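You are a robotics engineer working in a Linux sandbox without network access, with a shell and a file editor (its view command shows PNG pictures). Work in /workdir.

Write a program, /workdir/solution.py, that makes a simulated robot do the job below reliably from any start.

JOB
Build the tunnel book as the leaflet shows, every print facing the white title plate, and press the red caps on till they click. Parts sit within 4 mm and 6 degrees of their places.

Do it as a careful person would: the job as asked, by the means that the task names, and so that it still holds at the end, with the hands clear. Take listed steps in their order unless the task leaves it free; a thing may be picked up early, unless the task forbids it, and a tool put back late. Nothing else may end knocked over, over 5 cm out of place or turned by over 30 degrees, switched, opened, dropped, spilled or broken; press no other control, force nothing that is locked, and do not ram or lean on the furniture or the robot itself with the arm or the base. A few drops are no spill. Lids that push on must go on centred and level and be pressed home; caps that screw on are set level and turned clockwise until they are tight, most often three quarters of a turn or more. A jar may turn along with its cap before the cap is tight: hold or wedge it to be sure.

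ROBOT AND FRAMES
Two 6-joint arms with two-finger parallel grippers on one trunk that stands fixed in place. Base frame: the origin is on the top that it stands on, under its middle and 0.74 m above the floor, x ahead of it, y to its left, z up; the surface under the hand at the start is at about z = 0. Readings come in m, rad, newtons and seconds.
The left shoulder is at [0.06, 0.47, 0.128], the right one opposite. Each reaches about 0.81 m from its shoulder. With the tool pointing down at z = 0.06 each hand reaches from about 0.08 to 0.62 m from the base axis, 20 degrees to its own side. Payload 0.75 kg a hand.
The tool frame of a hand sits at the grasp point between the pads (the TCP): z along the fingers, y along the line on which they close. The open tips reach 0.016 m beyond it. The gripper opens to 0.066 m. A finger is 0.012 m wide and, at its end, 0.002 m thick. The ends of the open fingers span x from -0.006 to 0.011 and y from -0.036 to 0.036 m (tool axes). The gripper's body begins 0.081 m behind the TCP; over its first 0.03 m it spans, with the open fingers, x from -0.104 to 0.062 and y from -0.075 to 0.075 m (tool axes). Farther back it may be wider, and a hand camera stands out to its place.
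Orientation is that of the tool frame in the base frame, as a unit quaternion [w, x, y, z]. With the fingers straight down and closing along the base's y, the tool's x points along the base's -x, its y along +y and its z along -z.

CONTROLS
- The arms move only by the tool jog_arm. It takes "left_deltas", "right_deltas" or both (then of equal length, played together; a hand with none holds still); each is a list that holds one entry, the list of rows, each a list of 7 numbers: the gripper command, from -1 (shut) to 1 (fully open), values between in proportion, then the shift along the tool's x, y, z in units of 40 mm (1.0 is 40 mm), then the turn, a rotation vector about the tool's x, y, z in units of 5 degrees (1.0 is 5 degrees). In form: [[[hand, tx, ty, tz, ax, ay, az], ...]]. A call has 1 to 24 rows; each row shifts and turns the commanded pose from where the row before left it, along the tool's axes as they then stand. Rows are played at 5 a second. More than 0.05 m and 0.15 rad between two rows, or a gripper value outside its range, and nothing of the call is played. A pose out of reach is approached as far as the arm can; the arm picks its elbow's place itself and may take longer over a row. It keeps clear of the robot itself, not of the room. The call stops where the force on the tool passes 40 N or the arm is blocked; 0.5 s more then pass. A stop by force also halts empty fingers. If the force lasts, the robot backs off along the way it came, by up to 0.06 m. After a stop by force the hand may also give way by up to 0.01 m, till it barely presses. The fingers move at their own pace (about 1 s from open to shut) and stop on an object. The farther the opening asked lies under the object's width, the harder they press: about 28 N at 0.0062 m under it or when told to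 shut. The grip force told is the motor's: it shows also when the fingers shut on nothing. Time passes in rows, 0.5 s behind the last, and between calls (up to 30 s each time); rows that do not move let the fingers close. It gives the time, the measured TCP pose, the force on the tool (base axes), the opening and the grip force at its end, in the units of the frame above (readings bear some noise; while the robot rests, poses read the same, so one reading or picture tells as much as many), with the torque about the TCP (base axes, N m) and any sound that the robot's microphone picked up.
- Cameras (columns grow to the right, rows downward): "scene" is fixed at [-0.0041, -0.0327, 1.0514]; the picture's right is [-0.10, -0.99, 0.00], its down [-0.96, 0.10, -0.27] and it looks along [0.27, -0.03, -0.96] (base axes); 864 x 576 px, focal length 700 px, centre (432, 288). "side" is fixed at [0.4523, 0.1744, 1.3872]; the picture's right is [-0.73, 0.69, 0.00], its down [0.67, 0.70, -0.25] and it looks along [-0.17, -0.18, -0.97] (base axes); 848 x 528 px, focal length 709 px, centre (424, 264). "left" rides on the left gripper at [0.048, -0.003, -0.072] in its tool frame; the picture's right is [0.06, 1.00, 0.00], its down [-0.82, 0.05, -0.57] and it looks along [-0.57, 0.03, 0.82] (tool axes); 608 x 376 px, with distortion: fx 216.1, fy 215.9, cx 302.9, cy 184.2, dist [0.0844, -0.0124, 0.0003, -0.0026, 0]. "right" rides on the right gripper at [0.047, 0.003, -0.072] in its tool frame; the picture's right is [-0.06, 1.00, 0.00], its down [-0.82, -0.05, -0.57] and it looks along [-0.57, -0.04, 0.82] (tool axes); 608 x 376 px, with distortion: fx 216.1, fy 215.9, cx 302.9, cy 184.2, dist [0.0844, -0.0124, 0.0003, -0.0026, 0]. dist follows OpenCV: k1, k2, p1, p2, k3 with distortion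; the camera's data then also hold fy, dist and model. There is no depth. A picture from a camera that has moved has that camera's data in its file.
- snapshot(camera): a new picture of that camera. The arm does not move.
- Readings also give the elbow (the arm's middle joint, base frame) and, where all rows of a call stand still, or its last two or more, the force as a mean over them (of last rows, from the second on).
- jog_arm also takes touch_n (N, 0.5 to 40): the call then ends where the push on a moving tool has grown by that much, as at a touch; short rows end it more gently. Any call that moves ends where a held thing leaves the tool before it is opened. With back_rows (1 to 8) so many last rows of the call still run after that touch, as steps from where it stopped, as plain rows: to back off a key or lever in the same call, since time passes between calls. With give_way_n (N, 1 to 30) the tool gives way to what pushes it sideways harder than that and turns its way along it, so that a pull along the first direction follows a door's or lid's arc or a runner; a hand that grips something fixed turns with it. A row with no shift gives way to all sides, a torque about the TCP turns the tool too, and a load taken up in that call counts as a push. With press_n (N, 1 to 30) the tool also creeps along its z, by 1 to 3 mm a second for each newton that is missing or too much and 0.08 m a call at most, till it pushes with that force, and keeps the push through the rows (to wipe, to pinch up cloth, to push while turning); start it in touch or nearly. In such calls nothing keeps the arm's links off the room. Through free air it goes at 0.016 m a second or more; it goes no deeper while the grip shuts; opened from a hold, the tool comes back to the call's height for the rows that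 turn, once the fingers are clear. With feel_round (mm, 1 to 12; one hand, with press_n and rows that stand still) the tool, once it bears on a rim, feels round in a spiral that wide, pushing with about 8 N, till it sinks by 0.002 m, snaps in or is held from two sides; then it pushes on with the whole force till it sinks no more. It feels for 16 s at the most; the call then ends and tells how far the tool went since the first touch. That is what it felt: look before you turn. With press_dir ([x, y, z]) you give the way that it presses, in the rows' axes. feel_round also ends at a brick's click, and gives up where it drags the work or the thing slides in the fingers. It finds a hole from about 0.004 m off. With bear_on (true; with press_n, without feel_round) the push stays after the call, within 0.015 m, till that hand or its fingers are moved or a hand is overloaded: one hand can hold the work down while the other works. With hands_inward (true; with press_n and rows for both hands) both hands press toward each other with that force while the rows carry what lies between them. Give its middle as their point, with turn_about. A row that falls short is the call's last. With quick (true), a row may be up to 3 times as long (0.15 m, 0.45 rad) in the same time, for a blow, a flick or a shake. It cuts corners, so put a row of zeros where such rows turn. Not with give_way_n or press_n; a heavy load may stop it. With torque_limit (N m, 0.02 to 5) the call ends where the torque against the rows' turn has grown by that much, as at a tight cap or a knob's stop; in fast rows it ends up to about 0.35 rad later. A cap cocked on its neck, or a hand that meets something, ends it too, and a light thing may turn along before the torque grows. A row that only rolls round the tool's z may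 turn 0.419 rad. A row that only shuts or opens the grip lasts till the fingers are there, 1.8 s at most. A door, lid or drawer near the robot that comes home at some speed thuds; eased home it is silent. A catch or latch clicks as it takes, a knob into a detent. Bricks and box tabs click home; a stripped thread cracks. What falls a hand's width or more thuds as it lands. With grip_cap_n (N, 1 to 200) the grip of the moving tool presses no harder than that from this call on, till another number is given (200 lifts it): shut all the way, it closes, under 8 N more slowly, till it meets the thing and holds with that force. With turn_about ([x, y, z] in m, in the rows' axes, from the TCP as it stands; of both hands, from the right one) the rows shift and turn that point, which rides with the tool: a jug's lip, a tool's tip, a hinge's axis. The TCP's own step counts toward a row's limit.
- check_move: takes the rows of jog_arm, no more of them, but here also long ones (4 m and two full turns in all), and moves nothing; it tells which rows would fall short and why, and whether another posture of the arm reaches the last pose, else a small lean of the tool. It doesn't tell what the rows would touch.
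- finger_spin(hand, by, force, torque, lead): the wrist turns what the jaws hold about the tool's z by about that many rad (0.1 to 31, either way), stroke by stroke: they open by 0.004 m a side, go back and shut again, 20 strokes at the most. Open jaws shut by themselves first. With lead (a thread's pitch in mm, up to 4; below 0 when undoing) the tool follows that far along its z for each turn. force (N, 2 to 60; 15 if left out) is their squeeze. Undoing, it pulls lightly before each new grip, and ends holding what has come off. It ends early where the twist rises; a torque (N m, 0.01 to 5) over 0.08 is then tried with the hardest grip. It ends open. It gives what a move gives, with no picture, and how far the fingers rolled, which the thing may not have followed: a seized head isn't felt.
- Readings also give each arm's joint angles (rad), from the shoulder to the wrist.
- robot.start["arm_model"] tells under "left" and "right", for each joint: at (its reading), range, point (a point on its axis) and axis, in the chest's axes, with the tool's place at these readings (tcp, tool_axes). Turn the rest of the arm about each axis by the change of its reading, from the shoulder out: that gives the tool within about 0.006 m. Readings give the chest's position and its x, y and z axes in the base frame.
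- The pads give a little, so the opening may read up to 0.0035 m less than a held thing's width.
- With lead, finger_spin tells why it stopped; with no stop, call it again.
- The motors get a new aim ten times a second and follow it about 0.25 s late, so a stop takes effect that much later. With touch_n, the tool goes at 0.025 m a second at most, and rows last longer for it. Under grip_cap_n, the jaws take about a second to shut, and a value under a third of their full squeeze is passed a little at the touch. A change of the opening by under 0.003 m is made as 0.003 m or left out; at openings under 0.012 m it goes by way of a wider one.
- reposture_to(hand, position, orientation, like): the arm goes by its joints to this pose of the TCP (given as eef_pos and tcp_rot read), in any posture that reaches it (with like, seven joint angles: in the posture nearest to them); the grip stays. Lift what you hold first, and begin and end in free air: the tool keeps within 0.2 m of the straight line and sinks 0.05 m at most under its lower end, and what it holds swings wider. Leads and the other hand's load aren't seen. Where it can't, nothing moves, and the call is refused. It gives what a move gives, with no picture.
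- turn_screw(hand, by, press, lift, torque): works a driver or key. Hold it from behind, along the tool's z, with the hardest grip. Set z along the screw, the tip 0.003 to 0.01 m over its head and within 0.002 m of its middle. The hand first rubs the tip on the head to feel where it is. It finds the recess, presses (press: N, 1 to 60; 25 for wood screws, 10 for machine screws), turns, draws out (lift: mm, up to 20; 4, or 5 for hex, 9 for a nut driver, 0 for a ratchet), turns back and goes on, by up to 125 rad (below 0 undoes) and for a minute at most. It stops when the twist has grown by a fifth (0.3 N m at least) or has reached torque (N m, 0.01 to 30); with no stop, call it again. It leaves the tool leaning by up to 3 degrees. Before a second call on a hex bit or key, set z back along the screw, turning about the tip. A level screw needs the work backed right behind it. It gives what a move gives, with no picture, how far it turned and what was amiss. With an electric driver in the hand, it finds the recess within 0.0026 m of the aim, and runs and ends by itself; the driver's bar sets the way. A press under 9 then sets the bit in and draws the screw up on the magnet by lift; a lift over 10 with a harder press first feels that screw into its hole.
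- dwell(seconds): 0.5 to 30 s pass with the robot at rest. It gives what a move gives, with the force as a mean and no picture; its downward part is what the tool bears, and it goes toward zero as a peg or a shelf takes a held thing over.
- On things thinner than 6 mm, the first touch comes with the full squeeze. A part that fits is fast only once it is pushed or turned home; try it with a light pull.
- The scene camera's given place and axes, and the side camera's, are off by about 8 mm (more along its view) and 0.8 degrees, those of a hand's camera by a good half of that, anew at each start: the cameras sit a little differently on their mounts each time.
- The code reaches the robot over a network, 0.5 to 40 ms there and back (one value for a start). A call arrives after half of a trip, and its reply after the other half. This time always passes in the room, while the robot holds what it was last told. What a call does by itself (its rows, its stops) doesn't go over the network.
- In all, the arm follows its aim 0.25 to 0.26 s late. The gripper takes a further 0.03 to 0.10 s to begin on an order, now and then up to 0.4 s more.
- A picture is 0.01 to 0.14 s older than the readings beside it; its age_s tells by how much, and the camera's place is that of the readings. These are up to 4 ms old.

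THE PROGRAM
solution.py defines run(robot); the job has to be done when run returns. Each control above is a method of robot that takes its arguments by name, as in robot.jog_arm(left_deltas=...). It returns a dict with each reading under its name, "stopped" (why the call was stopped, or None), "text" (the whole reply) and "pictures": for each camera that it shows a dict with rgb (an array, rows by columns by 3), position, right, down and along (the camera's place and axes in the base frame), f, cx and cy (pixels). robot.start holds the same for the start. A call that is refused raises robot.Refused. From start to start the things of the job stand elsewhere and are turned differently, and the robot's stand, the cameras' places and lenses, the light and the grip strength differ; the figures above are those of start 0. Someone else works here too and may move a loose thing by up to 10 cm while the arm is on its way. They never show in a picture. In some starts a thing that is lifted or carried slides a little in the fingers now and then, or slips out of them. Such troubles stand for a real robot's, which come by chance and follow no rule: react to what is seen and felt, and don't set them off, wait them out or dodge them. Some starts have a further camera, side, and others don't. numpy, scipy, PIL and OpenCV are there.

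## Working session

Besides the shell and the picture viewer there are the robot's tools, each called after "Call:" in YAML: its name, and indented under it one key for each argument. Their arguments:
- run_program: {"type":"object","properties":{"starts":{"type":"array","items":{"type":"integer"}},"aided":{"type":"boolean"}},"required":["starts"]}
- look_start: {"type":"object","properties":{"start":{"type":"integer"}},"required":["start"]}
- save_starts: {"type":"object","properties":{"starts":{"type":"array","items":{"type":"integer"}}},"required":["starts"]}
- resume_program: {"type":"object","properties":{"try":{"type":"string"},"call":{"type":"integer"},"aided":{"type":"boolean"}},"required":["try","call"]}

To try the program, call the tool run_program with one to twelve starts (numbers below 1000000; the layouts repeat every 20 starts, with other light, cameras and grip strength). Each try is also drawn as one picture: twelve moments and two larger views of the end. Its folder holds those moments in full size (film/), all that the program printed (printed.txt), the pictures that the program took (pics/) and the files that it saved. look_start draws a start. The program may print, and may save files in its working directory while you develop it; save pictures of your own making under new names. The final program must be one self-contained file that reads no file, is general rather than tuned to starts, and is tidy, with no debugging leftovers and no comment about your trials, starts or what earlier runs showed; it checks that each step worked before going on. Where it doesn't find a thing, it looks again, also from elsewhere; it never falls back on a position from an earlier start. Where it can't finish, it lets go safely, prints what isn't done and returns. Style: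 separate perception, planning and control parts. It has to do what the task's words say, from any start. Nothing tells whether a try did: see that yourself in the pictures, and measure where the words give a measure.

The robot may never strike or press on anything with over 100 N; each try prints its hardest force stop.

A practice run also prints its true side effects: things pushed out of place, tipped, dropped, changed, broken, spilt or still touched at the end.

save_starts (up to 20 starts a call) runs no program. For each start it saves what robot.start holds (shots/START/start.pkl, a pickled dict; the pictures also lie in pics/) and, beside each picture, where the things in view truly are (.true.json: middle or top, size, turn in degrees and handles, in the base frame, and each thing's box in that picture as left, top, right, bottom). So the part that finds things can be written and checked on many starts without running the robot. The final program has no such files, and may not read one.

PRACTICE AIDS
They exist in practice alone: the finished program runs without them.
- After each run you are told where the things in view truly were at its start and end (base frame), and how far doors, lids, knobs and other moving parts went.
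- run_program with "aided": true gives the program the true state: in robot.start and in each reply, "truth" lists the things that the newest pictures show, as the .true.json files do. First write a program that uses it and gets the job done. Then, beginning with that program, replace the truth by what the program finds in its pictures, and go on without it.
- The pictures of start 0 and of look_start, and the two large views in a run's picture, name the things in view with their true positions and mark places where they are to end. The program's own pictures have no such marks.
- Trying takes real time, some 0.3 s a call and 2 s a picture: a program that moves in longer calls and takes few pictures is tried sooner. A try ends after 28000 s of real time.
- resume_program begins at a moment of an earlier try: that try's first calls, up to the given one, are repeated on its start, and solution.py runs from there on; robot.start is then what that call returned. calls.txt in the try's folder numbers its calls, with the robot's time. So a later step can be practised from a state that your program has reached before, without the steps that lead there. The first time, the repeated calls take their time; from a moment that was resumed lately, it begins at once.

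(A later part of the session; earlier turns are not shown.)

View /workdir/v/a.png

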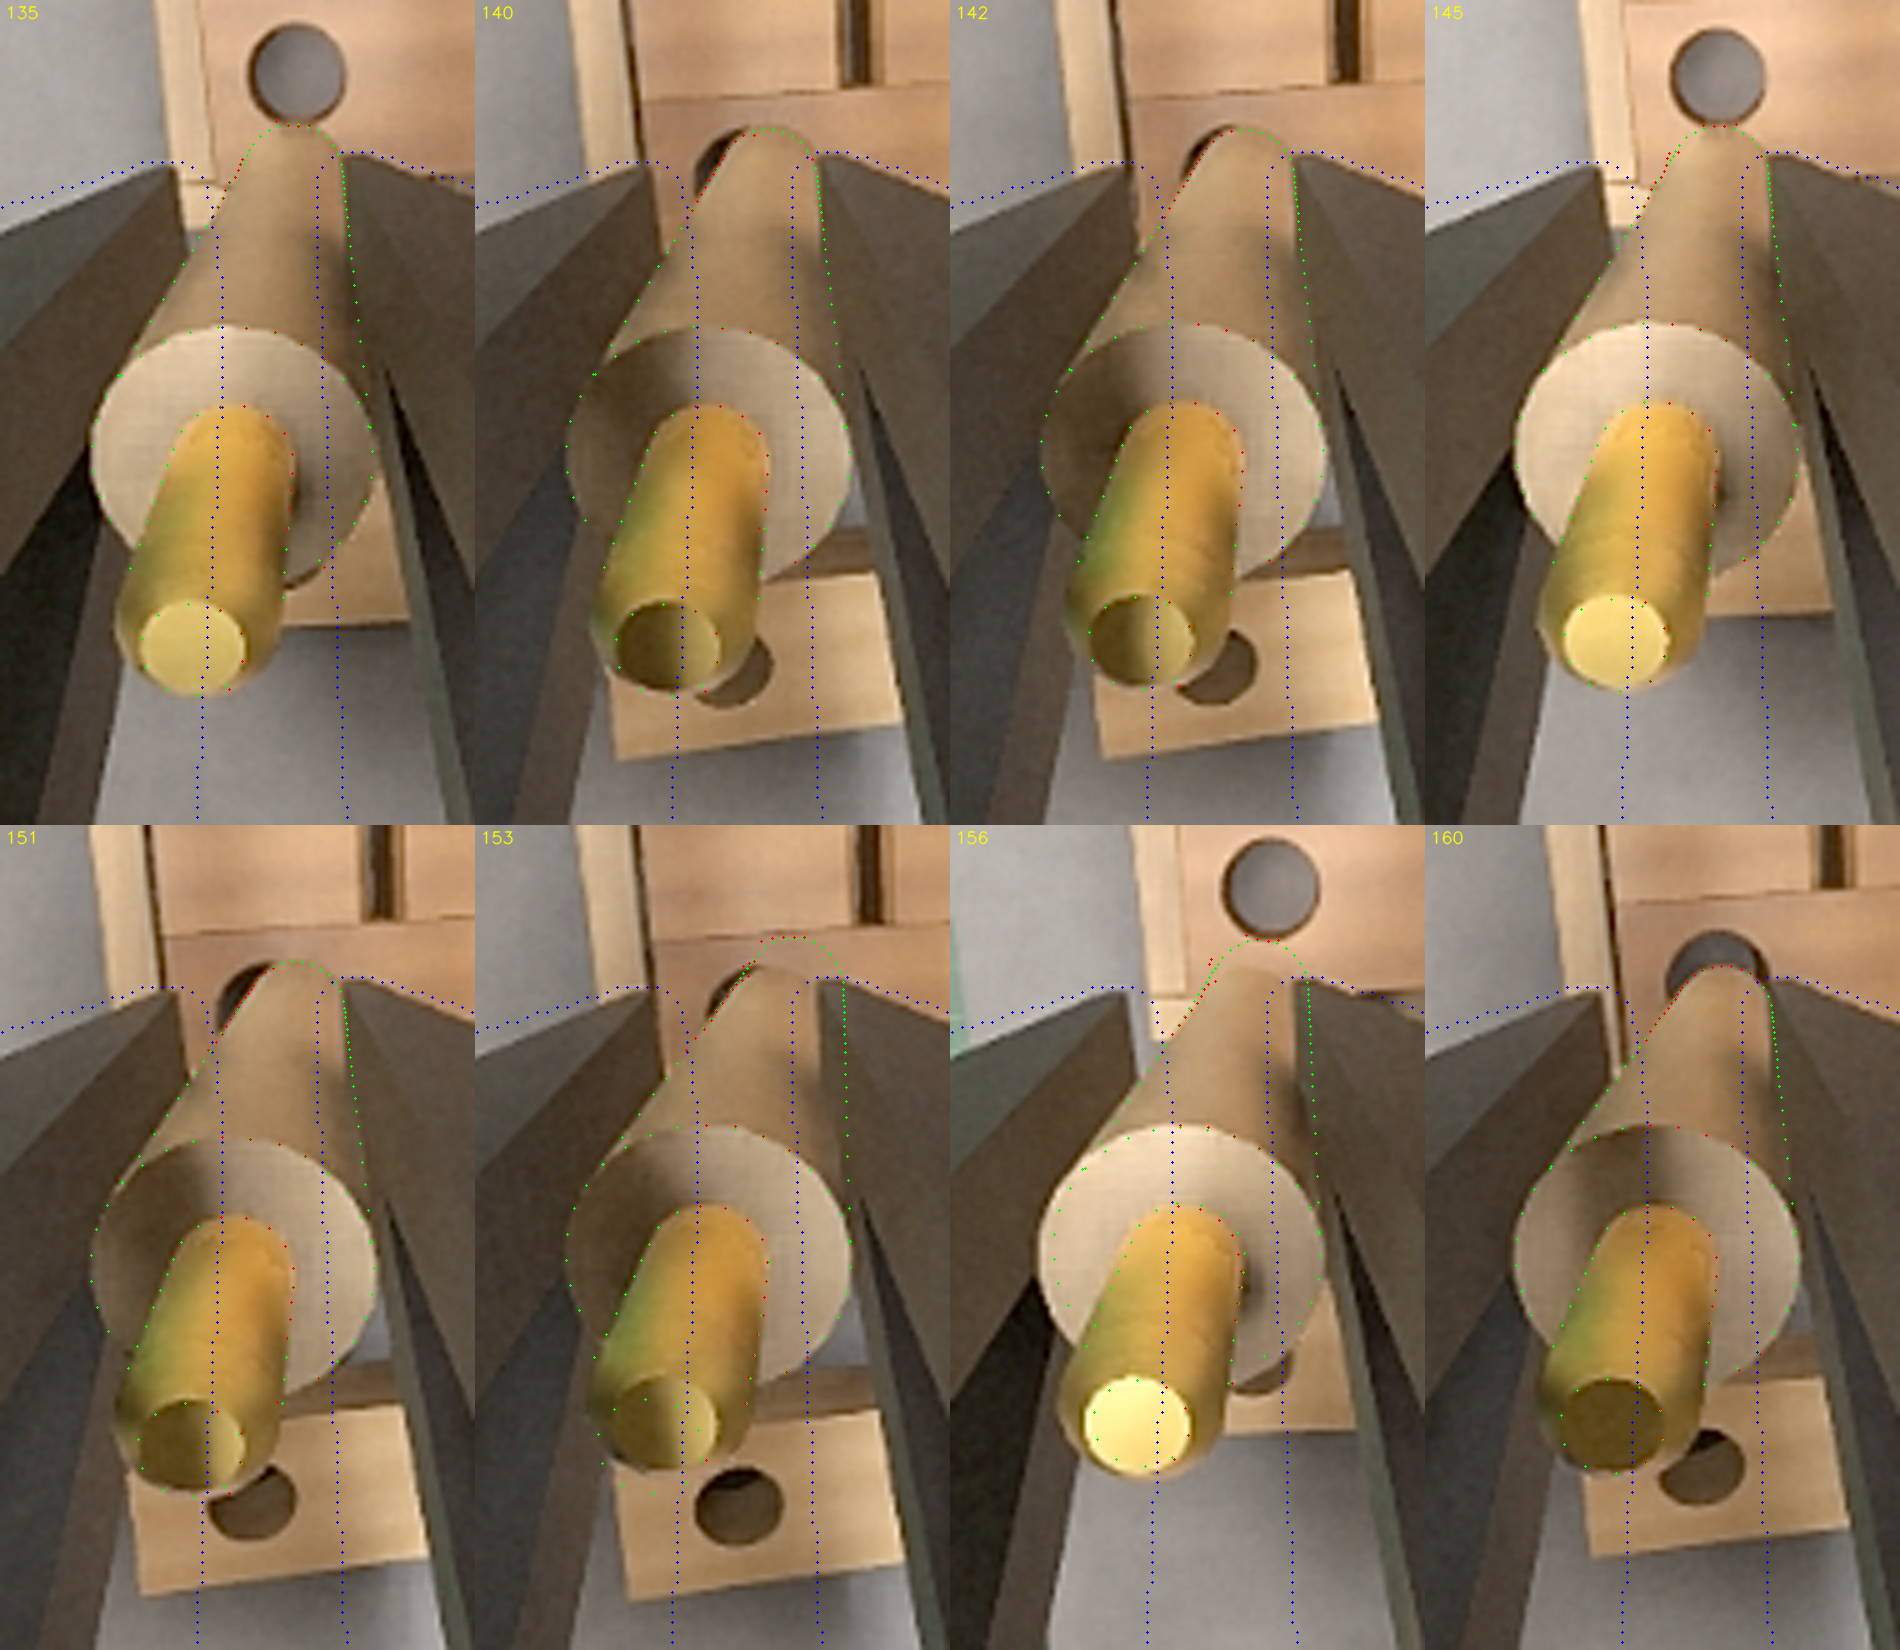

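```bash
cd /workdir; ls; ls src dev runs; wc -l src/* dev/*.py; cat src/a_head.py
```

```text
dev
pics
runs
shots
solution.py
src
start0
v
dev:
D.pkl
G.pkl
ba.py
build.sh
cam.py
kin.py
last.sh
lib.py
lib0.py
mont.py
t1.py
t_arm.py
t_arm2.py
t_ba.py
t_fing.py
t_hand.py
t_kp.py
t_lag.py
t_q.py
t_ramp.py
t_search.py
x1.py
x2.py
x3.py
xc.py
z_dev.py

runs:
002_start4
003_start0
004_start0
004_start15
004_start4
005_start4
006_start4
007_start4
008_start4
009_start4
010_start1
011_start1
012_start1
013_start1

src:
a_head.py
b_vision.py
c_parts.py
d_plan.py
e_control.py
  134 src/a_head.py
  365 src/b_vision.py
   36 src/c_parts.py
   63 src/d_plan.py
  110 src/e_control.py
  157 dev/ba.py
   33 dev/cam.py
   32 dev/kin.py
   41 dev/lib.py
   43 dev/lib0.py
   14 dev/mont.py
   13 dev/t1.py
    9 dev/t_arm.py
   34 dev/t_arm2.py
   19 dev/t_ba.py
   10 dev/t_fing.py
   17 dev/t_hand.py
   15 dev/t_kp.py
   26 dev/t_lag.py
   24 dev/t_q.py
   13 dev/t_ramp.py
   16 dev/t_search.py
   51 dev/x1.py
   26 dev/x2.py
   36 dev/x3.py
   45 dev/xc.py
   46 dev/z_dev.py
 1428 total
"""Builds the tunnel book: six cards, four pillars, two rails and four caps.

All work is done in the kit frame: its origin lies on the table under the middle of the
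slotted base, x points from the title plate to the back, y to the left and z up. Each arm
calibrates its joints and its hand camera against the kit and is steered in that frame.

Parts: geometry, perception, planning, control, and the job itself.
"""
from collections import namedtuple

import cv2
import numpy as np
from scipy.spatial.transform import Rotation

# ======================================================================================
# Geometry: the kit's dimensions (m), rigid transforms and the arm's chain
# ======================================================================================

BOARD = ((-0.140, -0.380, 0.0), (0.190, 0.380, 0.018))
FENCE = ((-0.095, -0.093, 0.018), (0.095, 0.093, 0.0255))
BASE = ((-0.086, -0.084, 0.018), (0.086, 0.084, 0.042))
HOLDER = ((-0.100, -0.165, 0.018), (0.120, -0.135, 0.036))
RACK = ((-0.105, 0.166, 0.018), (0.125, 0.294, 0.034))
PLATE = ((-0.081, -0.030), (-0.065, 0.030))
FLOOR_Z, SEAT_Z, BASE_Z = BOARD[1][2], 0.024, BASE[1][2]
SLOT_X = 0.055 - 0.022 * np.arange(6)
SLOT_HALF, SLOT_CHAMFER = (0.002, 0.0556), 0.0014
HOLES = [(0.072, 0.068), (-0.072, 0.068), (0.072, -0.068), (-0.072, -0.068)]
HOLE_RADIUS = 0.00705
RACK_X, RACK_Y = -0.09 + 0.04 * np.arange(6), 0.230
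HOLDER_X, HOLDER_Y = -0.08 + 0.06 * np.arange(4), -0.150

CARD_HALF, CARD_HEIGHT = (0.0015, 0.055), 0.105
PILLAR_RADIUS, PILLAR_HEIGHT, PIN_RADIUS, PIN_TIP_RADIUS, PIN_TOP = 0.007, 0.106, 0.003, 0.0018, 0.123
RAIL_HALF, RAIL_HEIGHT, RAIL_HOLE_X, RAIL_HOLE_RADIUS = (0.086, 0.016), 0.009, 0.072, 0.0035
CAP_RADIUS, CAP_WALL, CAP_HEIGHT = 0.009, 0.012, 0.017

LEAFLET_ORDER = ("orange", "purple", "blue", "teal", "green", "black")

X, Y, Z = np.eye(3)


def unit(v):
    v = np.asarray(v, float)
    return v / np.maximum(np.linalg.norm(v, axis=-1, keepdims=True), 1e-12)


def turn(vector):
    """Rotation matrix of a rotation vector."""
    return cv2.Rodrigues(np.asarray(vector, float))[0]


def turn_vector(matrix):
    return Rotation.from_matrix(matrix).as_rotvec()


def nearest_rotation(matrix):
    u, _, vt = np.linalg.svd(matrix)
    return u @ vt


class Pose:
    """A rigid transform."""

    def __init__(self, p=(0, 0, 0), R=np.eye(3)):
        self.p, self.R = np.array(p, float), np.array(R, float)

    def __matmul__(self, other):
        return Pose(self.p + self.R @ other.p, self.R @ other.R)

    def __call__(self, points):
        return np.asarray(points, float) @ self.R.T + self.p

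    def inverse(self):
        return Pose(-self.R.T @ self.p, self.R.T)

    def shifted(self, shift):
        return Pose(self.p + shift, self.R)

    def nudged(self, step):
        """Shifted by step[:3] and turned about its own origin by step[3:], in outer axes."""
        return Pose(self.p + step[:3], turn(step[3:]) @ self.R)

    def step_to(self, other):
        return np.r_[other.p - self.p, turn_vector(other.R @ self.R.T)]


def leaning(azimuth, lean):
    """Tool axes with the fingers leaning towards an azimuth, the camera on that side (degrees)."""
    return turn(Z * np.radians(azimuth)) @ turn(-Y * np.radians(lean)) @ np.diag([1.0, -1.0, -1.0])


class Chain:
    """The arm as its motors tell it, in the robot's base frame."""

    USED = [0, 1, 3, 4, 5, 6]

    def __init__(self, start, side):
        model = start["arm_model"][side]
        chest = Pose(start["chest position"], nearest_rotation(np.array(start["chest axes"]).T))
        self.zero = np.array(model["at"])[self.USED]
        self.low, self.high = np.array(model["range"])[self.USED].T
        self.points = chest(np.array(model["point"])[self.USED])
        self.axes = unit(np.array(model["axis"])[self.USED] @ chest.R.T)
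        self.tool = chest @ Pose(model["tcp"], nearest_rotation(np.array(model["tool_axes"]).T))

    def frames(self, q):
        """The tool's pose, and a point and the axis of each joint."""
        R, t = np.eye(3), np.zeros(3)
        points, axes = np.empty((6, 3)), np.empty((6, 3))
        for j in range(6):
            points[j], axes[j] = R @ self.points[j] + t, R @ self.axes[j]
            R = R @ turn(self.axes[j] * (q[j] - self.zero[j]))
            t = points[j] - R @ self.points[j]
        return Pose(t, R) @ self.tool, points, axes

    def pose(self, q):
        return self.frames(q)[0]

    def jacobian(self, q):
        tool, points, axes = self.frames(q)
        return tool, np.vstack([np.cross(axes, tool.p - points).T, axes.T])

    def solve(self, target, seed):
        """Joint angles near the seed that reach the target, or None."""
        q = np.array(seed, float)
        for _ in range(40):
            tool, jacobian = self.jacobian(q)
            miss = tool.step_to(target)
            if np.abs(miss).max() < 1e-6:
                return q
            step = jacobian.T @ np.linalg.solve(jacobian @ jacobian.T + 1e-5 * np.eye(6), miss)
            q += step * min(1.0, 0.35 / np.abs(step).max())
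        return None
```

```bash
cd /workdir; cat src/b_vision.py
```

```text
# ======================================================================================
# Perception: pictures, outlines, and the fit of one to the other
# ======================================================================================

WARMTH, BLUE, REDNESS, ANY = range(4)
Outline = namedtuple("Outline", "points tangents sides channels")
Outline.__doc__ = "Points on edges, with the side on which the named colour channel is higher."
Box = namedtuple("Box", "pose half")


def join(outlines):
    return Outline(*(np.concatenate(field) for field in zip(*outlines)))


def placed(outline, pose):
    return Outline(pose(outline.points), outline.tangents @ pose.R.T, outline.sides @ pose.R.T,
                   outline.channels)


def line(a, b, count, side, channel):
    a, b = np.array(a, float), np.array(b, float)
    points = a + np.outer((np.arange(count) + 0.5) / count, b - a)
    return Outline(points, np.tile(unit(b - a), (count, 1)), np.tile(side, (count, 1)).astype(float),
                   np.full(count, channel))


def arc(centre, radius, count, outward, channel, middle=0.0, span=2 * np.pi):
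    angles = middle + span * ((np.arange(count) + 0.5) / count - 0.5)
    spokes = np.c_[np.cos(angles), np.sin(angles), np.zeros(count)]
    return Outline(centre + radius * spokes, np.cross(Z, spokes), outward * spokes, np.full(count, channel))


def rectangle_sides(low, high):
    """The ends and the outward normal of each side of a rectangle."""
    (x0, y0), (x1, y1) = low[:2], high[:2]
    return [((x0, y0), (x0, y1), -X), ((x1, y0), (x1, y1), X),
            ((x0, y0), (x1, y0), -Y), ((x0, y1), (x1, y1), Y)]


def block_outline(block, eye, spacing, channel):
    """The silhouette of a low block against what it stands on."""
    lines = []
    for a, b, normal in rectangle_sides(*block):
        z = block[0][2] if (eye[:2] - a) @ normal[:2] > 0 else block[1][2]
        count = max(4, int(np.linalg.norm(np.subtract(b, a)) / spacing))
        lines.append(line((*a, z), (*b, z), count, -normal, channel))
    return join(lines)


def cylinder_sides(radius, z0, z1, eye, count, channel):
    """The two silhouette lines of a cylinder about the z axis."""
    bearing = np.arctan2(eye[1], eye[0])
    spread = np.arccos(min(1.0, radius / max(np.hypot(eye[0], eye[1]), 1e-9)))
    spokes = [np.array([np.cos(a), np.sin(a), 0]) for a in (bearing - spread, bearing + spread)]
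    return join([line(radius * s + Z * z0, radius * s + Z * z1, count, -s, channel) for s in spokes])


def box_between(low, high):
    return Box(Pose(np.add(low, high) / 2), np.subtract(high, low) / 2)


def hidden(eye, points, boxes):
    """Which points lie behind a box. A box doesn't hide what lies on or in itself."""
    result = np.zeros(len(points), bool)
    for pose, half in boxes:
        origin, ends = (eye - pose.p) @ pose.R, (points - pose.p) @ pose.R
        rays = np.where(np.abs(ends - origin) < 1e-9, 1e-9, ends - origin)
        t0, t1 = (-half - origin) / rays, (half - origin) / rays
        enter, leave = np.minimum(t0, t1).max(1), np.maximum(t0, t1).min(1)
        result |= (enter < leave) & (enter > 0) & (enter < 1) & (np.abs(ends) > half + 0.002).any(1)
    return result


class View:
    """A picture with the pose of its camera."""

    def __init__(self, picture, pose):
        self.pose = pose
        self.rgb = np.asarray(picture["rgb"])
        self.focal = np.array([picture["f"], picture.get("fy", picture["f"])])
        self.centre = np.array([picture["cx"], picture["cy"]])
        self.lens = np.array(picture.get("dist", np.zeros(5)), float)
        self.smooth = cv2.GaussianBlur(self.rgb.astype(np.float32), (0, 0), 0.8)
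        self.clear = np.zeros(self.rgb.shape[:2], np.uint8)
        self.clear[4:-4, 4:-4] = 1

    def project(self, points):
        local = (np.asarray(points, float) - self.pose.p) @ self.pose.R
        depth = np.maximum(local[..., 2], 1e-3)
        x, y = local[..., 0] / depth, local[..., 1] / depth
        k1, k2, p1, p2, k3 = self.lens
        r2 = np.minimum(x * x + y * y, 4.0)
        gain = 1 + r2 * (k1 + r2 * (k2 + r2 * k3))
        bent = np.stack([x * gain + 2 * p1 * x * y + p2 * (r2 + 2 * x * x),
                         y * gain + p1 * (r2 + 2 * y * y) + 2 * p2 * x * y], -1)
        return bent * self.focal + self.centre

    def rays(self, pixels):
        pixels = np.asarray(pixels, float)
        matrix = np.array([[self.focal[0], 0, self.centre[0]], [0, self.focal[1], self.centre[1]], [0, 0, 1]])
        flat = cv2.undistortPointsIter(pixels.reshape(-1, 1, 2), matrix, self.lens, None, None, (3, 30, 1e-6))
        flat = flat.reshape(pixels.shape)
        return unit(np.concatenate([flat, np.ones(flat.shape[:-1] + (1,))], -1) @ self.pose.R.T)

    def on_level(self, pixels, z):
        rays = self.rays(pixels)
        return self.pose.p + rays * ((z - self.pose.p[2]) / np.minimum(rays[..., 2], -1e-3))[..., None]

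    @staticmethod
    def sample(image, pixels, interpolation=cv2.INTER_LINEAR):
        pixels = np.clip(pixels, -100, 2000).astype(np.float32)
        return cv2.remap(image, pixels[..., 0], pixels[..., 1], interpolation)

    def sees(self, points, boxes=()):
        inside = self.sample(self.clear, self.project(points)[None], cv2.INTER_NEAREST)[0] > 0
        ahead = (points - self.pose.p) @ self.pose.R[:, 2] > 0.02
        return inside & ahead & ~hidden(self.pose.p, points, boxes)

    def blank_out(self, solid, margin):
        """Leave out the part of the picture that a convex set of points covers."""
        hull = cv2.convexHull(np.clip(self.project(solid), -3000, 3000).astype(np.int32))
        cv2.fillConvexPoly(self.clear, hull, 0)
        cv2.polylines(self.clear, [hull], True, 0, 2 * margin)

    def normals(self, outline):
        """Where an outline's points fall in the picture, and the normals to their high side."""
        pixels = self.project(outline.points)
        along = unit(self.project(outline.points + 1e-4 * outline.tangents) - pixels)
        normals = along[..., ::-1] * (-1, 1)
        side = ((self.project(outline.points + 1e-4 * outline.sides) - pixels) * normals).sum(-1)
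        return pixels, normals * np.where(side < 0, -1, 1)[..., None]

    @staticmethod
    def strength(change, channels):
        """How well a change of colour across an edge suits the edge's channel."""
        red, green, blue = np.moveaxis(change, -1, 0)
        contrast = np.sqrt((red ** 2 + green ** 2 + blue ** 2) / 3 + (red - blue) ** 2 + (red - green) ** 2)
        return np.choose(channels, [red - blue, blue, red - green, contrast])

    def support(self, outline, shifts, rotations, width=1.5):
        """How well the picture bears out an outline at each of many poses, from -1 to 1."""
        points, tangents, sides = (np.einsum("nij,pj->npi", rotations, field) for field in outline[:3])
        pixels, normals = self.normals(Outline(points + shifts[:, None], tangents, sides, None))
        change = self.sample(self.smooth, pixels + width * normals) - self.sample(self.smooth, pixels - width * normals)
        strength = self.strength(change, outline.channels)
        return (strength / (np.abs(strength) + 25) * self.sample(self.clear, pixels, cv2.INTER_NEAREST)).mean(1)

    def edge_profiles(self, outline, reach):
        """The strength of the expected edge across each outline point, at half-pixel steps."""
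        pixels, normals = self.normals(outline)
        offsets = np.arange(-reach - 1, reach + 1.01, 0.5)
        across = pixels[:, None] + offsets[None, :, None] * normals[:, None]
        along = np.c_[-normals[:, 1], normals[:, 0]][:, None]
        colours = np.mean([self.sample(self.smooth, across + s * along, cv2.INTER_CUBIC) for s in (-0.8, 0, 0.8)], 0)
        return pixels, normals, offsets[1:-1], self.strength(colours[:, 2:] - colours[:, :-2], outline.channels[:, None])

    def match(self, outline, reach, boxes=()):
        """The outline points that have an edge within reach: points, edge pixels, normals, number tried."""
        shown = self.sees(outline.points, boxes)
        outline = Outline(*(field[shown] for field in outline))
        if not shown.any():
            return outline.points, np.zeros((0, 2)), np.zeros((0, 2)), 0
        pixels, normals, offsets, strength = self.edge_profiles(outline, reach)
        before, here, after = strength[:, :-2], strength[:, 1:-1], strength[:, 2:]
        peaks = np.where((here >= before) & (here > after), here, 0)
        rows = np.arange(len(peaks))
        best = np.argmax(peaks * np.exp(-0.5 * (offsets[1:-1] / reach) ** 2), 1)
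        a, b, c = before[rows, best], here[rows, best], after[rows, best]
        shift = offsets[1:-1][best] + 0.25 * (a - c) / np.minimum(a - 2 * b + c, -1e-6)
        found = peaks[rows, best] > 3.0
        return outline.points[found], (pixels + shift[:, None] * normals)[found], normals[found], len(rows)

    def misfit(self, points, edges, normals, pivot):
        """How far the edges lie from the points (px), and how a nudge of the points moves them."""
        pixels = self.project(points)
        slope = np.stack([((self.project(points + 1e-5 * axis) - pixels) * normals).sum(1) / 1e-5
                          for axis in np.eye(3)], 1)
        return ((edges - pixels) * normals).sum(1), np.c_[slope, np.cross(points - pivot, slope)]


Fit = namedtuple("Fit", "pose information agreeing tried")
EDGE_NOISE = 0.6


def edge_equations(misses, slopes, reach):
    weights = 1 / (1 + (misses / (0.22 * reach)) ** 2) / EDGE_NOISE ** 2
    return slopes.T @ (slopes * weights[:, None]), slopes.T @ (weights * misses)


def fit_camera(view, outline_from, boxes, prior, reaches):
    """Move a view's camera so that a known outline lies on the picture's edges."""
    start = view.pose
    for reach in reaches:
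        points, edges, normals, tried = view.match(outline_from(view.pose.p), reach, boxes)
        for _ in range(3):
            misses, slopes = view.misfit(points, edges, normals, view.pose.p)
            information, pull = edge_equations(misses, -slopes, reach)
            view.pose = view.pose.nudged(np.linalg.solve(information + prior, pull + prior @ view.pose.step_to(start)))
    return Fit(view.pose, information, int((np.abs(misses) < 0.8).sum()), tried)


def fit_thing(views, outline_from, start, boxes, prior, reaches, pivot=None):
    """Move a thing so that its outline lies on the edges of one or more pictures.

    The prior tells how far the thing may shift and turn about the pivot, a point of the kit frame.
    """
    first = pose = Pose(start.p if pivot is None else pivot)
    thing = first.inverse() @ start
    for reach in reaches:
        matches = [view.match(placed(outline_from((pose @ thing).inverse()(view.pose.p)), pose @ thing), reach, boxes)
                   for view in views]
        own = [pose.inverse()(match[0]) for match in matches]
        for _ in range(3):
            terms = [view.misfit(pose(points), match[1], match[2], pose.p)
                     for view, points, match in zip(views, own, matches)]
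            misses, slopes = (np.concatenate(field) for field in zip(*terms))
            information, pull = edge_equations(misses, slopes, reach)
            pose = pose.nudged(np.linalg.solve(information + prior, pull + prior @ pose.step_to(first)))
    return Fit(pose @ thing, information, int((np.abs(misses) < 0.8).sum()), sum(match[3] for match in matches))


def search_thing(views, outline_from, start, frame, ranges, count=3):
    """The best of many poses of a thing: shifted along and turned about a frame's axes by the six ranges."""
    steps = np.stack(np.meshgrid(*ranges, indexing="ij"), -1).reshape(-1, 6)
    turns = Rotation.from_rotvec(steps[:, 3:] @ frame.R.T).as_matrix()
    shifts, rotations = frame.p + steps[:, :3] @ frame.R.T + turns @ (start.p - frame.p), turns @ start.R
    scores = np.zeros(len(steps))
    for view in views:
        outline = outline_from(start.inverse()(view.pose.p))
        for part in np.array_split(np.arange(len(steps)), len(steps) // 2000 + 1):
            scores[part] += view.support(outline, shifts[part], rotations[part])
    return [Pose(shifts[k], rotations[k]) for k in np.argsort(-scores)[:count]]


def spread(reach, step):
    count = int(round(reach / step))
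    return np.arange(-count, count + 1) * step


def trust(shifts, turns, axes=np.eye(3)):
    """The information matrix of a pose known to within these shifts and turns along the given axes."""
    frame = np.kron(np.eye(2), axes)
    return frame @ np.diag(1 / np.r_[np.broadcast_to(shifts, 3), np.broadcast_to(turns, 3)] ** 2) @ frame.T


# --------------------------------------------------------------------------------------
# The kit's fixtures, and the calibration of an arm against them
# --------------------------------------------------------------------------------------

def fixture_outline(eye, slots=(), holes=HOLES):
    """The edges of base, holder, rack and board as seen from a place, with the empty slots and holes."""
    parts = [block_outline(HOLDER, eye, 0.015, WARMTH), block_outline(RACK, eye, 0.015, WARMTH)]
    parts += [arc(np.r_[hole, BASE_Z], HOLE_RADIUS, 14, 1, WARMTH) for hole in holes]
    parts += [line((*a, BASE_Z), (*b, BASE_Z), 5, -normal, BLUE) for a, b, normal in rectangle_sides(*PLATE)]
    parts += [line((*a, FLOOR_Z), (*b, FLOOR_Z), 30, normal, ANY) for a, b, normal in rectangle_sides(*BOARD)]
    for rim, top in zip(rectangle_sides(*FENCE), rectangle_sides(*BASE)):
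        slopes = [((a - eye[:2]) @ normal[:2]) / (eye[2] - z) for (a, _, normal), z in ((rim, FENCE[1][2]), (top, BASE_Z))]
        (a, b, normal), z = (rim, FLOOR_Z) if slopes[0] < 0 else (rim, FENCE[1][2]) if slopes[0] > slopes[1] else (top, BASE_Z)
        parts.append(line((*a, z), (*b, z), 14, -normal, WARMTH))
    for x in slots:
        for s in (-1, 1):
            lip = np.array([x + s * SLOT_HALF[0], 0, BASE_Z - SLOT_CHAMFER])
            parts.append(line(lip - 0.052 * Y, lip + 0.052 * Y, 8, s * X, WARMTH))
    return join(parts)


def search_kit(view):
    """Where the kit stands in the frame of a view that looks down on it, to a few millimetres."""
    cell, size = 0.003, 360
    axis = (np.arange(size) - size // 2) * cell
    grid = np.stack(np.broadcast_arrays(view.pose.p[0] + axis[:, None], view.pose.p[1] + axis[None], 0.033), -1)
    pixels = view.project(grid)
    colours = view.sample(view.smooth, pixels)
    shown = cv2.erode(view.sample(view.clear, pixels, cv2.INTER_NEAREST), np.ones((5, 5), np.uint8))
    warmth = cv2.GaussianBlur((colours[..., 0] - colours[..., 2]) / (colours.sum(-1) + 60), (0, 0), 1.3)
    slope = np.stack(np.gradient(warmth), -1) * shown[..., None]
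    slope = (slope / (np.linalg.norm(slope, axis=-1, keepdims=True) + 0.012)).astype(np.float32)
    outline = join([block_outline(block, Z, 0.004, WARMTH) for block in (FENCE, HOLDER, RACK)]
                   + [arc(np.r_[hole, 0], HOLE_RADIUS, 14, 1, WARMTH) for hole in HOLES])
    half, best = 120, (-1.0, None)
    for yaw in np.radians(np.arange(-24, 24.1, 2)):
        for scale in (0.95, 1.0, 1.05):
            turned = placed(outline, Pose(R=turn(Z * yaw)))
            cells = np.round(turned.points[:, :2] * scale / cell).astype(int) + half
            stencil = np.zeros((2 * half + 1, 2 * half + 1, 2), np.float32)
            stencil[cells[:, 0], cells[:, 1]] = turned.sides[:, :2]
            score = cv2.matchTemplate(slope, stencil, cv2.TM_CCORR)
            i, j = np.unravel_index(score.argmax(), score.shape)
            if score[i, j] > best[0]:
                best = score[i, j], Pose(grid[i + half, j + half] * (1, 1, 0), turn(Z * yaw))
    return best[1]


class Calibration:
    """Where an arm's tool and camera truly are in the kit frame, given its motors' readings.

    The unknowns are the kit's place and turn, the joints' offsets, the sag of shoulder and
    elbow, and the error of the camera's mount.
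    """

    KIT, OFFSETS, SAG, MOUNT = slice(0, 6), slice(6, 12), slice(12, 14), slice(14, 20)
    SPREAD = np.r_[0.04, 0.04, 0.002, 0.002, 0.002, 0.05, 0.001, [0.03] * 5, 0.004, 0.004, [0.006] * 3, [0.008] * 3]
    UNMODELLED = np.diag(np.r_[[0.0003] * 3, [0.0015] * 3] ** 2)

    def __init__(self, chain, mount):
        self.chain, self.mount = chain, mount
        self.restart(Pose())

    def restart(self, kit):
        self.expected = np.zeros(20)
        self.expected[self.KIT] = Pose().step_to(kit)
        self.expected[self.SAG] = -0.002, 0.010
        self.values = self.expected.copy()
        self.covariance = np.diag(self.SPREAD ** 2)
        self.sightings = []

    def bend(self, q, values):
        """How far the links stand from the motors' angles."""
        bend = values[self.OFFSETS].copy()
        bend[1:3] += values[self.SAG] * (np.sin(q[1] + 0.2), np.sin(q[1] + q[2]))
        return bend

    def kit(self):
        return Pose().nudged(self.values[self.KIT])

    def tool(self, q, values=None):
        values = self.values if values is None else values
        return Pose().nudged(values[self.KIT]).inverse() @ self.chain.pose(q + self.bend(q, values))

    def camera(self, q, values=None):
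        values = self.values if values is None else values
        return self.tool(q, values) @ self.mount.nudged(values[self.MOUNT])

    def solve(self, tool, seed):
        """The motor angles that truly bring the tool to a pose, or None."""
        links = self.chain.solve(self.kit() @ tool, seed + self.bend(seed, self.values))
        return None if links is None else links - self.bend(links - self.bend(links, self.values), self.values)

    def slopes(self, q):
        camera = self.camera(q)
        return np.stack([camera.step_to(self.camera(q, self.values + 1e-4 * e)) / 1e-4 for e in np.eye(20)], 1)

    def camera_doubt(self, q):
        """The covariance of the camera's predicted pose."""
        slopes = self.slopes(q)
        return slopes @ self.covariance @ slopes.T + self.UNMODELLED

    def add(self, q, fit):
        """Take in a camera pose that was measured against the kit."""
        doubt = np.linalg.inv(fit.information + trust(0.05, 0.2)) + self.UNMODELLED
        self.sightings.append((q, fit.pose, np.linalg.inv(doubt), self.slopes(q)))
        if len(self.sightings) < 8:
            self.sightings = [(q, pose, weight, self.slopes(q)) for q, pose, weight, _ in self.sightings]
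        for _ in range(2):
            information = np.diag(1 / self.SPREAD ** 2)
            pull = information @ (self.expected - self.values)
            for q, pose, weight, slopes in self.sightings:
                miss = self.camera(q).step_to(pose)
                weight = weight / (1 + miss @ weight @ miss / 25) if len(self.sightings) > 4 else weight
                information += slopes.T @ weight @ slopes
                pull += slopes.T @ weight @ miss
            self.covariance = np.linalg.inv(information)
            self.values = self.values + self.covariance @ pull
```

```bash
cd /workdir; cat src/c_parts.py src/d_plan.py src/e_control.py
```

```text
# --------------------------------------------------------------------------------------
# The parts' outlines, each in its own frame with the origin under its middle
# --------------------------------------------------------------------------------------

def pillar_outline(eye):
    bearing, distance = np.arctan2(eye[1], eye[0]), np.hypot(eye[0], eye[1])
    shoulder = Z * PILLAR_HEIGHT
    parts = [arc(shoulder, PILLAR_RADIUS, 24, -1, ANY, bearing, 1.5 * np.pi), arc(Z * PIN_TOP, PIN_TIP_RADIUS, 10, -1, ANY)]
    if distance > 1.2 * PIN_RADIUS:
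        parts += [cylinder_sides(PIN_RADIUS, PILLAR_HEIGHT, PIN_TOP - 0.003, eye, 7, WARMTH),
                  arc(shoulder, PIN_RADIUS, 7, -1, WARMTH, bearing, 2 * np.arccos(PIN_RADIUS / distance))]
    if distance > 1.2 * PILLAR_RADIUS:
        parts += [cylinder_sides(PILLAR_RADIUS, 0, PILLAR_HEIGHT, eye, 20, ANY),
                  arc(np.zeros(3), PILLAR_RADIUS, 12, -1, BLUE, bearing, 2 * np.arccos(PILLAR_RADIUS / distance))]
    return join(parts)


def base_outline(eye, slots, holes):
    parts = [arc(np.r_[hole, BASE_Z], HOLE_RADIUS, 20, 1, WARMTH) for hole in holes]
    parts += [line((*a, BASE_Z), (*b, BASE_Z), 5, -normal, BLUE) for a, b, normal in rectangle_sides(*PLATE)]
    for x in slots:
        for s in (-1, 1):
            lip = np.array([x + s * SLOT_HALF[0], 0, BASE_Z - SLOT_CHAMFER])
            parts.append(line(lip - 0.052 * Y, lip + 0.052 * Y, 8, s * X, WARMTH))
    return join(parts)


def see_in_hand(view, tool, outline_from, held, ranges):
    """Where a gripped part is: it may have slid along the pads and turned between them."""
    prior = trust((0.003, 0.0005, 0.003), (0.01, 0.1, 0.01), tool.R)
    along, deep, pivot = ranges
    starts = [tool @ held] + search_thing([view], outline_from, tool @ held, tool, (along, 0, deep, 0, pivot, 0))
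    fits = [fit_thing([view], outline_from, start, [], prior, (4, 3, 2, 1.5), tool.p) for start in starts]
    return max(fits, key=lambda fit: fit.agreeing)


# ======================================================================================
# Planning: the hand's shape, what stands in its way, and paths between poses
# ======================================================================================

OPEN, TIP = 0.066, 0.016
HAND_BLOCKS = [((-0.030, -0.075, -0.105), (0.030, 0.075, -0.075)), ((-0.030, -0.030, -0.230), (0.030, 0.030, -0.105)),
               ((0.030, -0.014, -0.095), (0.062, 0.014, -0.062)), ((-0.108, -0.024, -0.137), (-0.030, 0.024, -0.096))]
FINGER_SECTIONS = [(TIP, 0.006, 0.002), (-0.05, 0.028, 0.020), (-0.075, 0.020, 0.025)]


def lattice(low, high, spacing):
    """Points on the faces of a block."""
    axes = [np.linspace(a, b, int(np.ceil((b - a) / spacing)) + 1) for a, b in zip(low, high)]
    points = np.stack(np.meshgrid(*axes, indexing="ij"), -1).reshape(-1, 3)
    return points[((points == low) | (points == high)).any(1)]


def finger_points():
    """Points on the finger of the +y side, when shut."""
    depths, widths, thicknesses = np.array(FINGER_SECTIONS[::-1]).T
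    return np.array([(x * np.interp(z, depths, widths), y * np.interp(z, depths, thicknesses), z)
                     for z in np.arange(TIP, depths[0], -0.006) for x in (-1, -0.5, 0, 0.5, 1) for y in (0, 1)])


FINGER, HAND = finger_points(), np.concatenate([lattice(*block, 0.013) for block in HAND_BLOCKS])


def fingers(opening):
    return [(FINGER + Y * opening / 2) * (1, side, 1) for side in (-1, 1)]


def hand_points(opening):
    return np.concatenate(fingers(opening) + [HAND])


def gap(points, boxes):
    """The least distance from any of the points to any of the boxes."""
    least = np.inf
    for pose, half in boxes:
        beyond = np.abs((points - pose.p) @ pose.R) - half
        least = min(least, (np.linalg.norm(np.maximum(beyond, 0), axis=1) + np.minimum(beyond.max(1), 0)).min())
    return least


def joint_line(q0, q1, pace=0.08):
    count = int(np.abs((q1 - q0) / (1, 1, 1, 1.6, 1.6, 1.6)).max() / pace) + 1
    return [q0 + (q1 - q0) * k / count for k in range(1, count + 1)]


def tool_line(calibration, q, goal, pace=0.025):
    """Joint angles along a straight move of the tool, or None."""
    start = calibration.tool(q)
    step = start.step_to(goal)
    count = int(max(np.linalg.norm(step[:3]), 0.25 * np.linalg.norm(step[3:])) / pace) + 1
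    path = []
    for k in range(1, count + 1):
        q = calibration.solve(start.nudged(step * k / count), q)
        if q is None:
            return None
        path.append(q)
    return path


# ======================================================================================
# Control: one arm, steered by its joints through the friction of its motors
# ======================================================================================

class Arm:
    """Moves one arm to true poses in the kit frame and takes its pictures."""

    ROW_SHIFT, ROW_TURN, MAX_ROWS = 0.04, np.radians(5), 24
    FRICTION = 1e-3 * np.array([2.3, 17.0, 6.5, 2.3, 3.5, 3.2])

    def __init__(self, robot, side):
        self.robot, self.side = robot, side
        self.chain = Chain(robot.start, side)
        self.read(robot.start)
        picture = robot.start["pictures"].get(side) or robot.snapshot(camera=side)["pictures"][side]
        axes = np.array([picture["right"], picture["down"], picture["along"]]).T
        mount = self.chain.pose(self.q).inverse() @ Pose(picture["position"], nearest_rotation(axes))
        self.calibration = Calibration(self.chain, mount)
        self.aim = self.q.copy()
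        self.offset = np.zeros(6)
        self.grip = 1.0

    def read(self, reply):
        """Take in the readings; the tool's place sharpens the rounded joint angles."""
        q = np.array(reply[self.side + "_joint angles"])[Chain.USED]
        tool, jacobian = self.chain.jacobian(q)
        rows = jacobian[:3]
        miss = np.array(reply[self.side + "_eef_pos"]) - tool.p
        self.q = q + rows.T @ np.linalg.solve(rows @ rows.T + 0.03 * np.eye(3), miss)
        self.opening = reply[self.side + "_opening"]
        self.force = np.array(reply[self.side + "_ft_force"])
        self.text = reply["text"]

    @property
    def tool(self):
        return self.calibration.tool(self.q)

    def droop(self, q):
        """How far the joints come to rest from their aims, friction aside."""
        tool, points, axes = self.chain.frames(q)
        moment = np.cross(points[4] + tool((0, 0, -0.11)) - 2 * points[1], -Z) @ axes[1]
        return self.offset + np.array([0, 0.036 * moment - 0.023, 0, 0, 0, 0])

    def synchronise(self):
        """Give the motors a known aim where the arm stands."""
        here = self.chain.pose(self.q)
        x, y, z, w = Rotation.from_matrix(here.R).as_quat()
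        like = np.zeros(7)
        like[Chain.USED] = self.aim = self.q.copy()
        self.read(self.robot.reposture_to(hand=self.side, position=here.p.tolist(), orientation=[w, x, y, z],
                                          like=like.tolist()))

    def play(self, aims, **options):
        """Send the motors through these joint aims, one row each; tells why it stopped, if it did."""
        rows, last = [], self.chain.pose(self.aim)
        for aim in aims:
            step = last.step_to(self.chain.pose(aim))
            pieces = int(max(np.linalg.norm(step[:3]) / 0.048, np.linalg.norm(step[3:]) / 0.145)) + 1
            for _ in range(pieces):
                shift, twist = step[:3] @ last.R / pieces, step[3:] @ last.R / pieces
                rows.append([self.grip, *(shift / self.ROW_SHIFT).tolist(), *(twist / self.ROW_TURN).tolist()])
                last = last.nudged(step / pieces)
        for first in range(0, len(rows), self.MAX_ROWS):
            reply = self.robot.jog_arm(**{self.side + "_deltas": [rows[first:first + self.MAX_ROWS]]}, **options)
            self.read(reply)
            if reply["stopped"] or "out of reach" in reply["text"]:
                self.aim = self.q - self.droop(self.q)
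                return reply["stopped"] or "out of reach"
        self.aim = np.array(aims[-1])
        return None

    def follow(self, path, free=True):
        """Drive the joints along a path, leading each by its friction. In free air, learn from the miss."""
        aims, reached, heading = [], self.q.copy(), np.zeros(6)
        for q in path:
            moving = np.abs(q - reached) > 1e-3
            heading[moving] = np.sign(q - reached)[moving]
            reached[moving] = q[moving]
            aims.append(q - self.droop(q) + heading * self.FRICTION)
        stop = self.play(aims + aims[-1:] * (len(path) > 1))
        if free and not stop:
            self.offset += 0.5 * np.clip(self.q - path[-1], -0.015, 0.015)
        return stop

    def slide(self, goal, pace=0.025, free=True):
        return self.follow(tool_line(self.calibration, self.q, goal, pace), free)

    def settle(self, goal, points, tolerance, tries=6):
        """Bring these points of the tool to where they are at the goal, within a tolerance along each axis."""
        q = self.calibration.solve(goal, self.q)
        for _ in range(tries):
            miss = self.tool(points) - goal(points)
            0 and dbg('  settle', miss[0] * 1e3, (self.q - q) * 1e3, self.offset * 1e3)
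            if (np.abs(miss) < tolerance).all():
                return True
            self.follow([q])
        return False

    def set_opening(self, width, **options):
        self.grip = float(np.clip(2 * width / OPEN - 1, -1, 1))
        self.play([self.aim], **options)

    def look(self):
        picture = self.robot.snapshot(camera=self.side)["pictures"][self.side]
        view = View(picture, self.calibration.camera(self.q))
        for finger in fingers(self.opening):
            view.blank_out(self.tool(finger[finger[:, 2] > -0.05]), 4)
        return view
```

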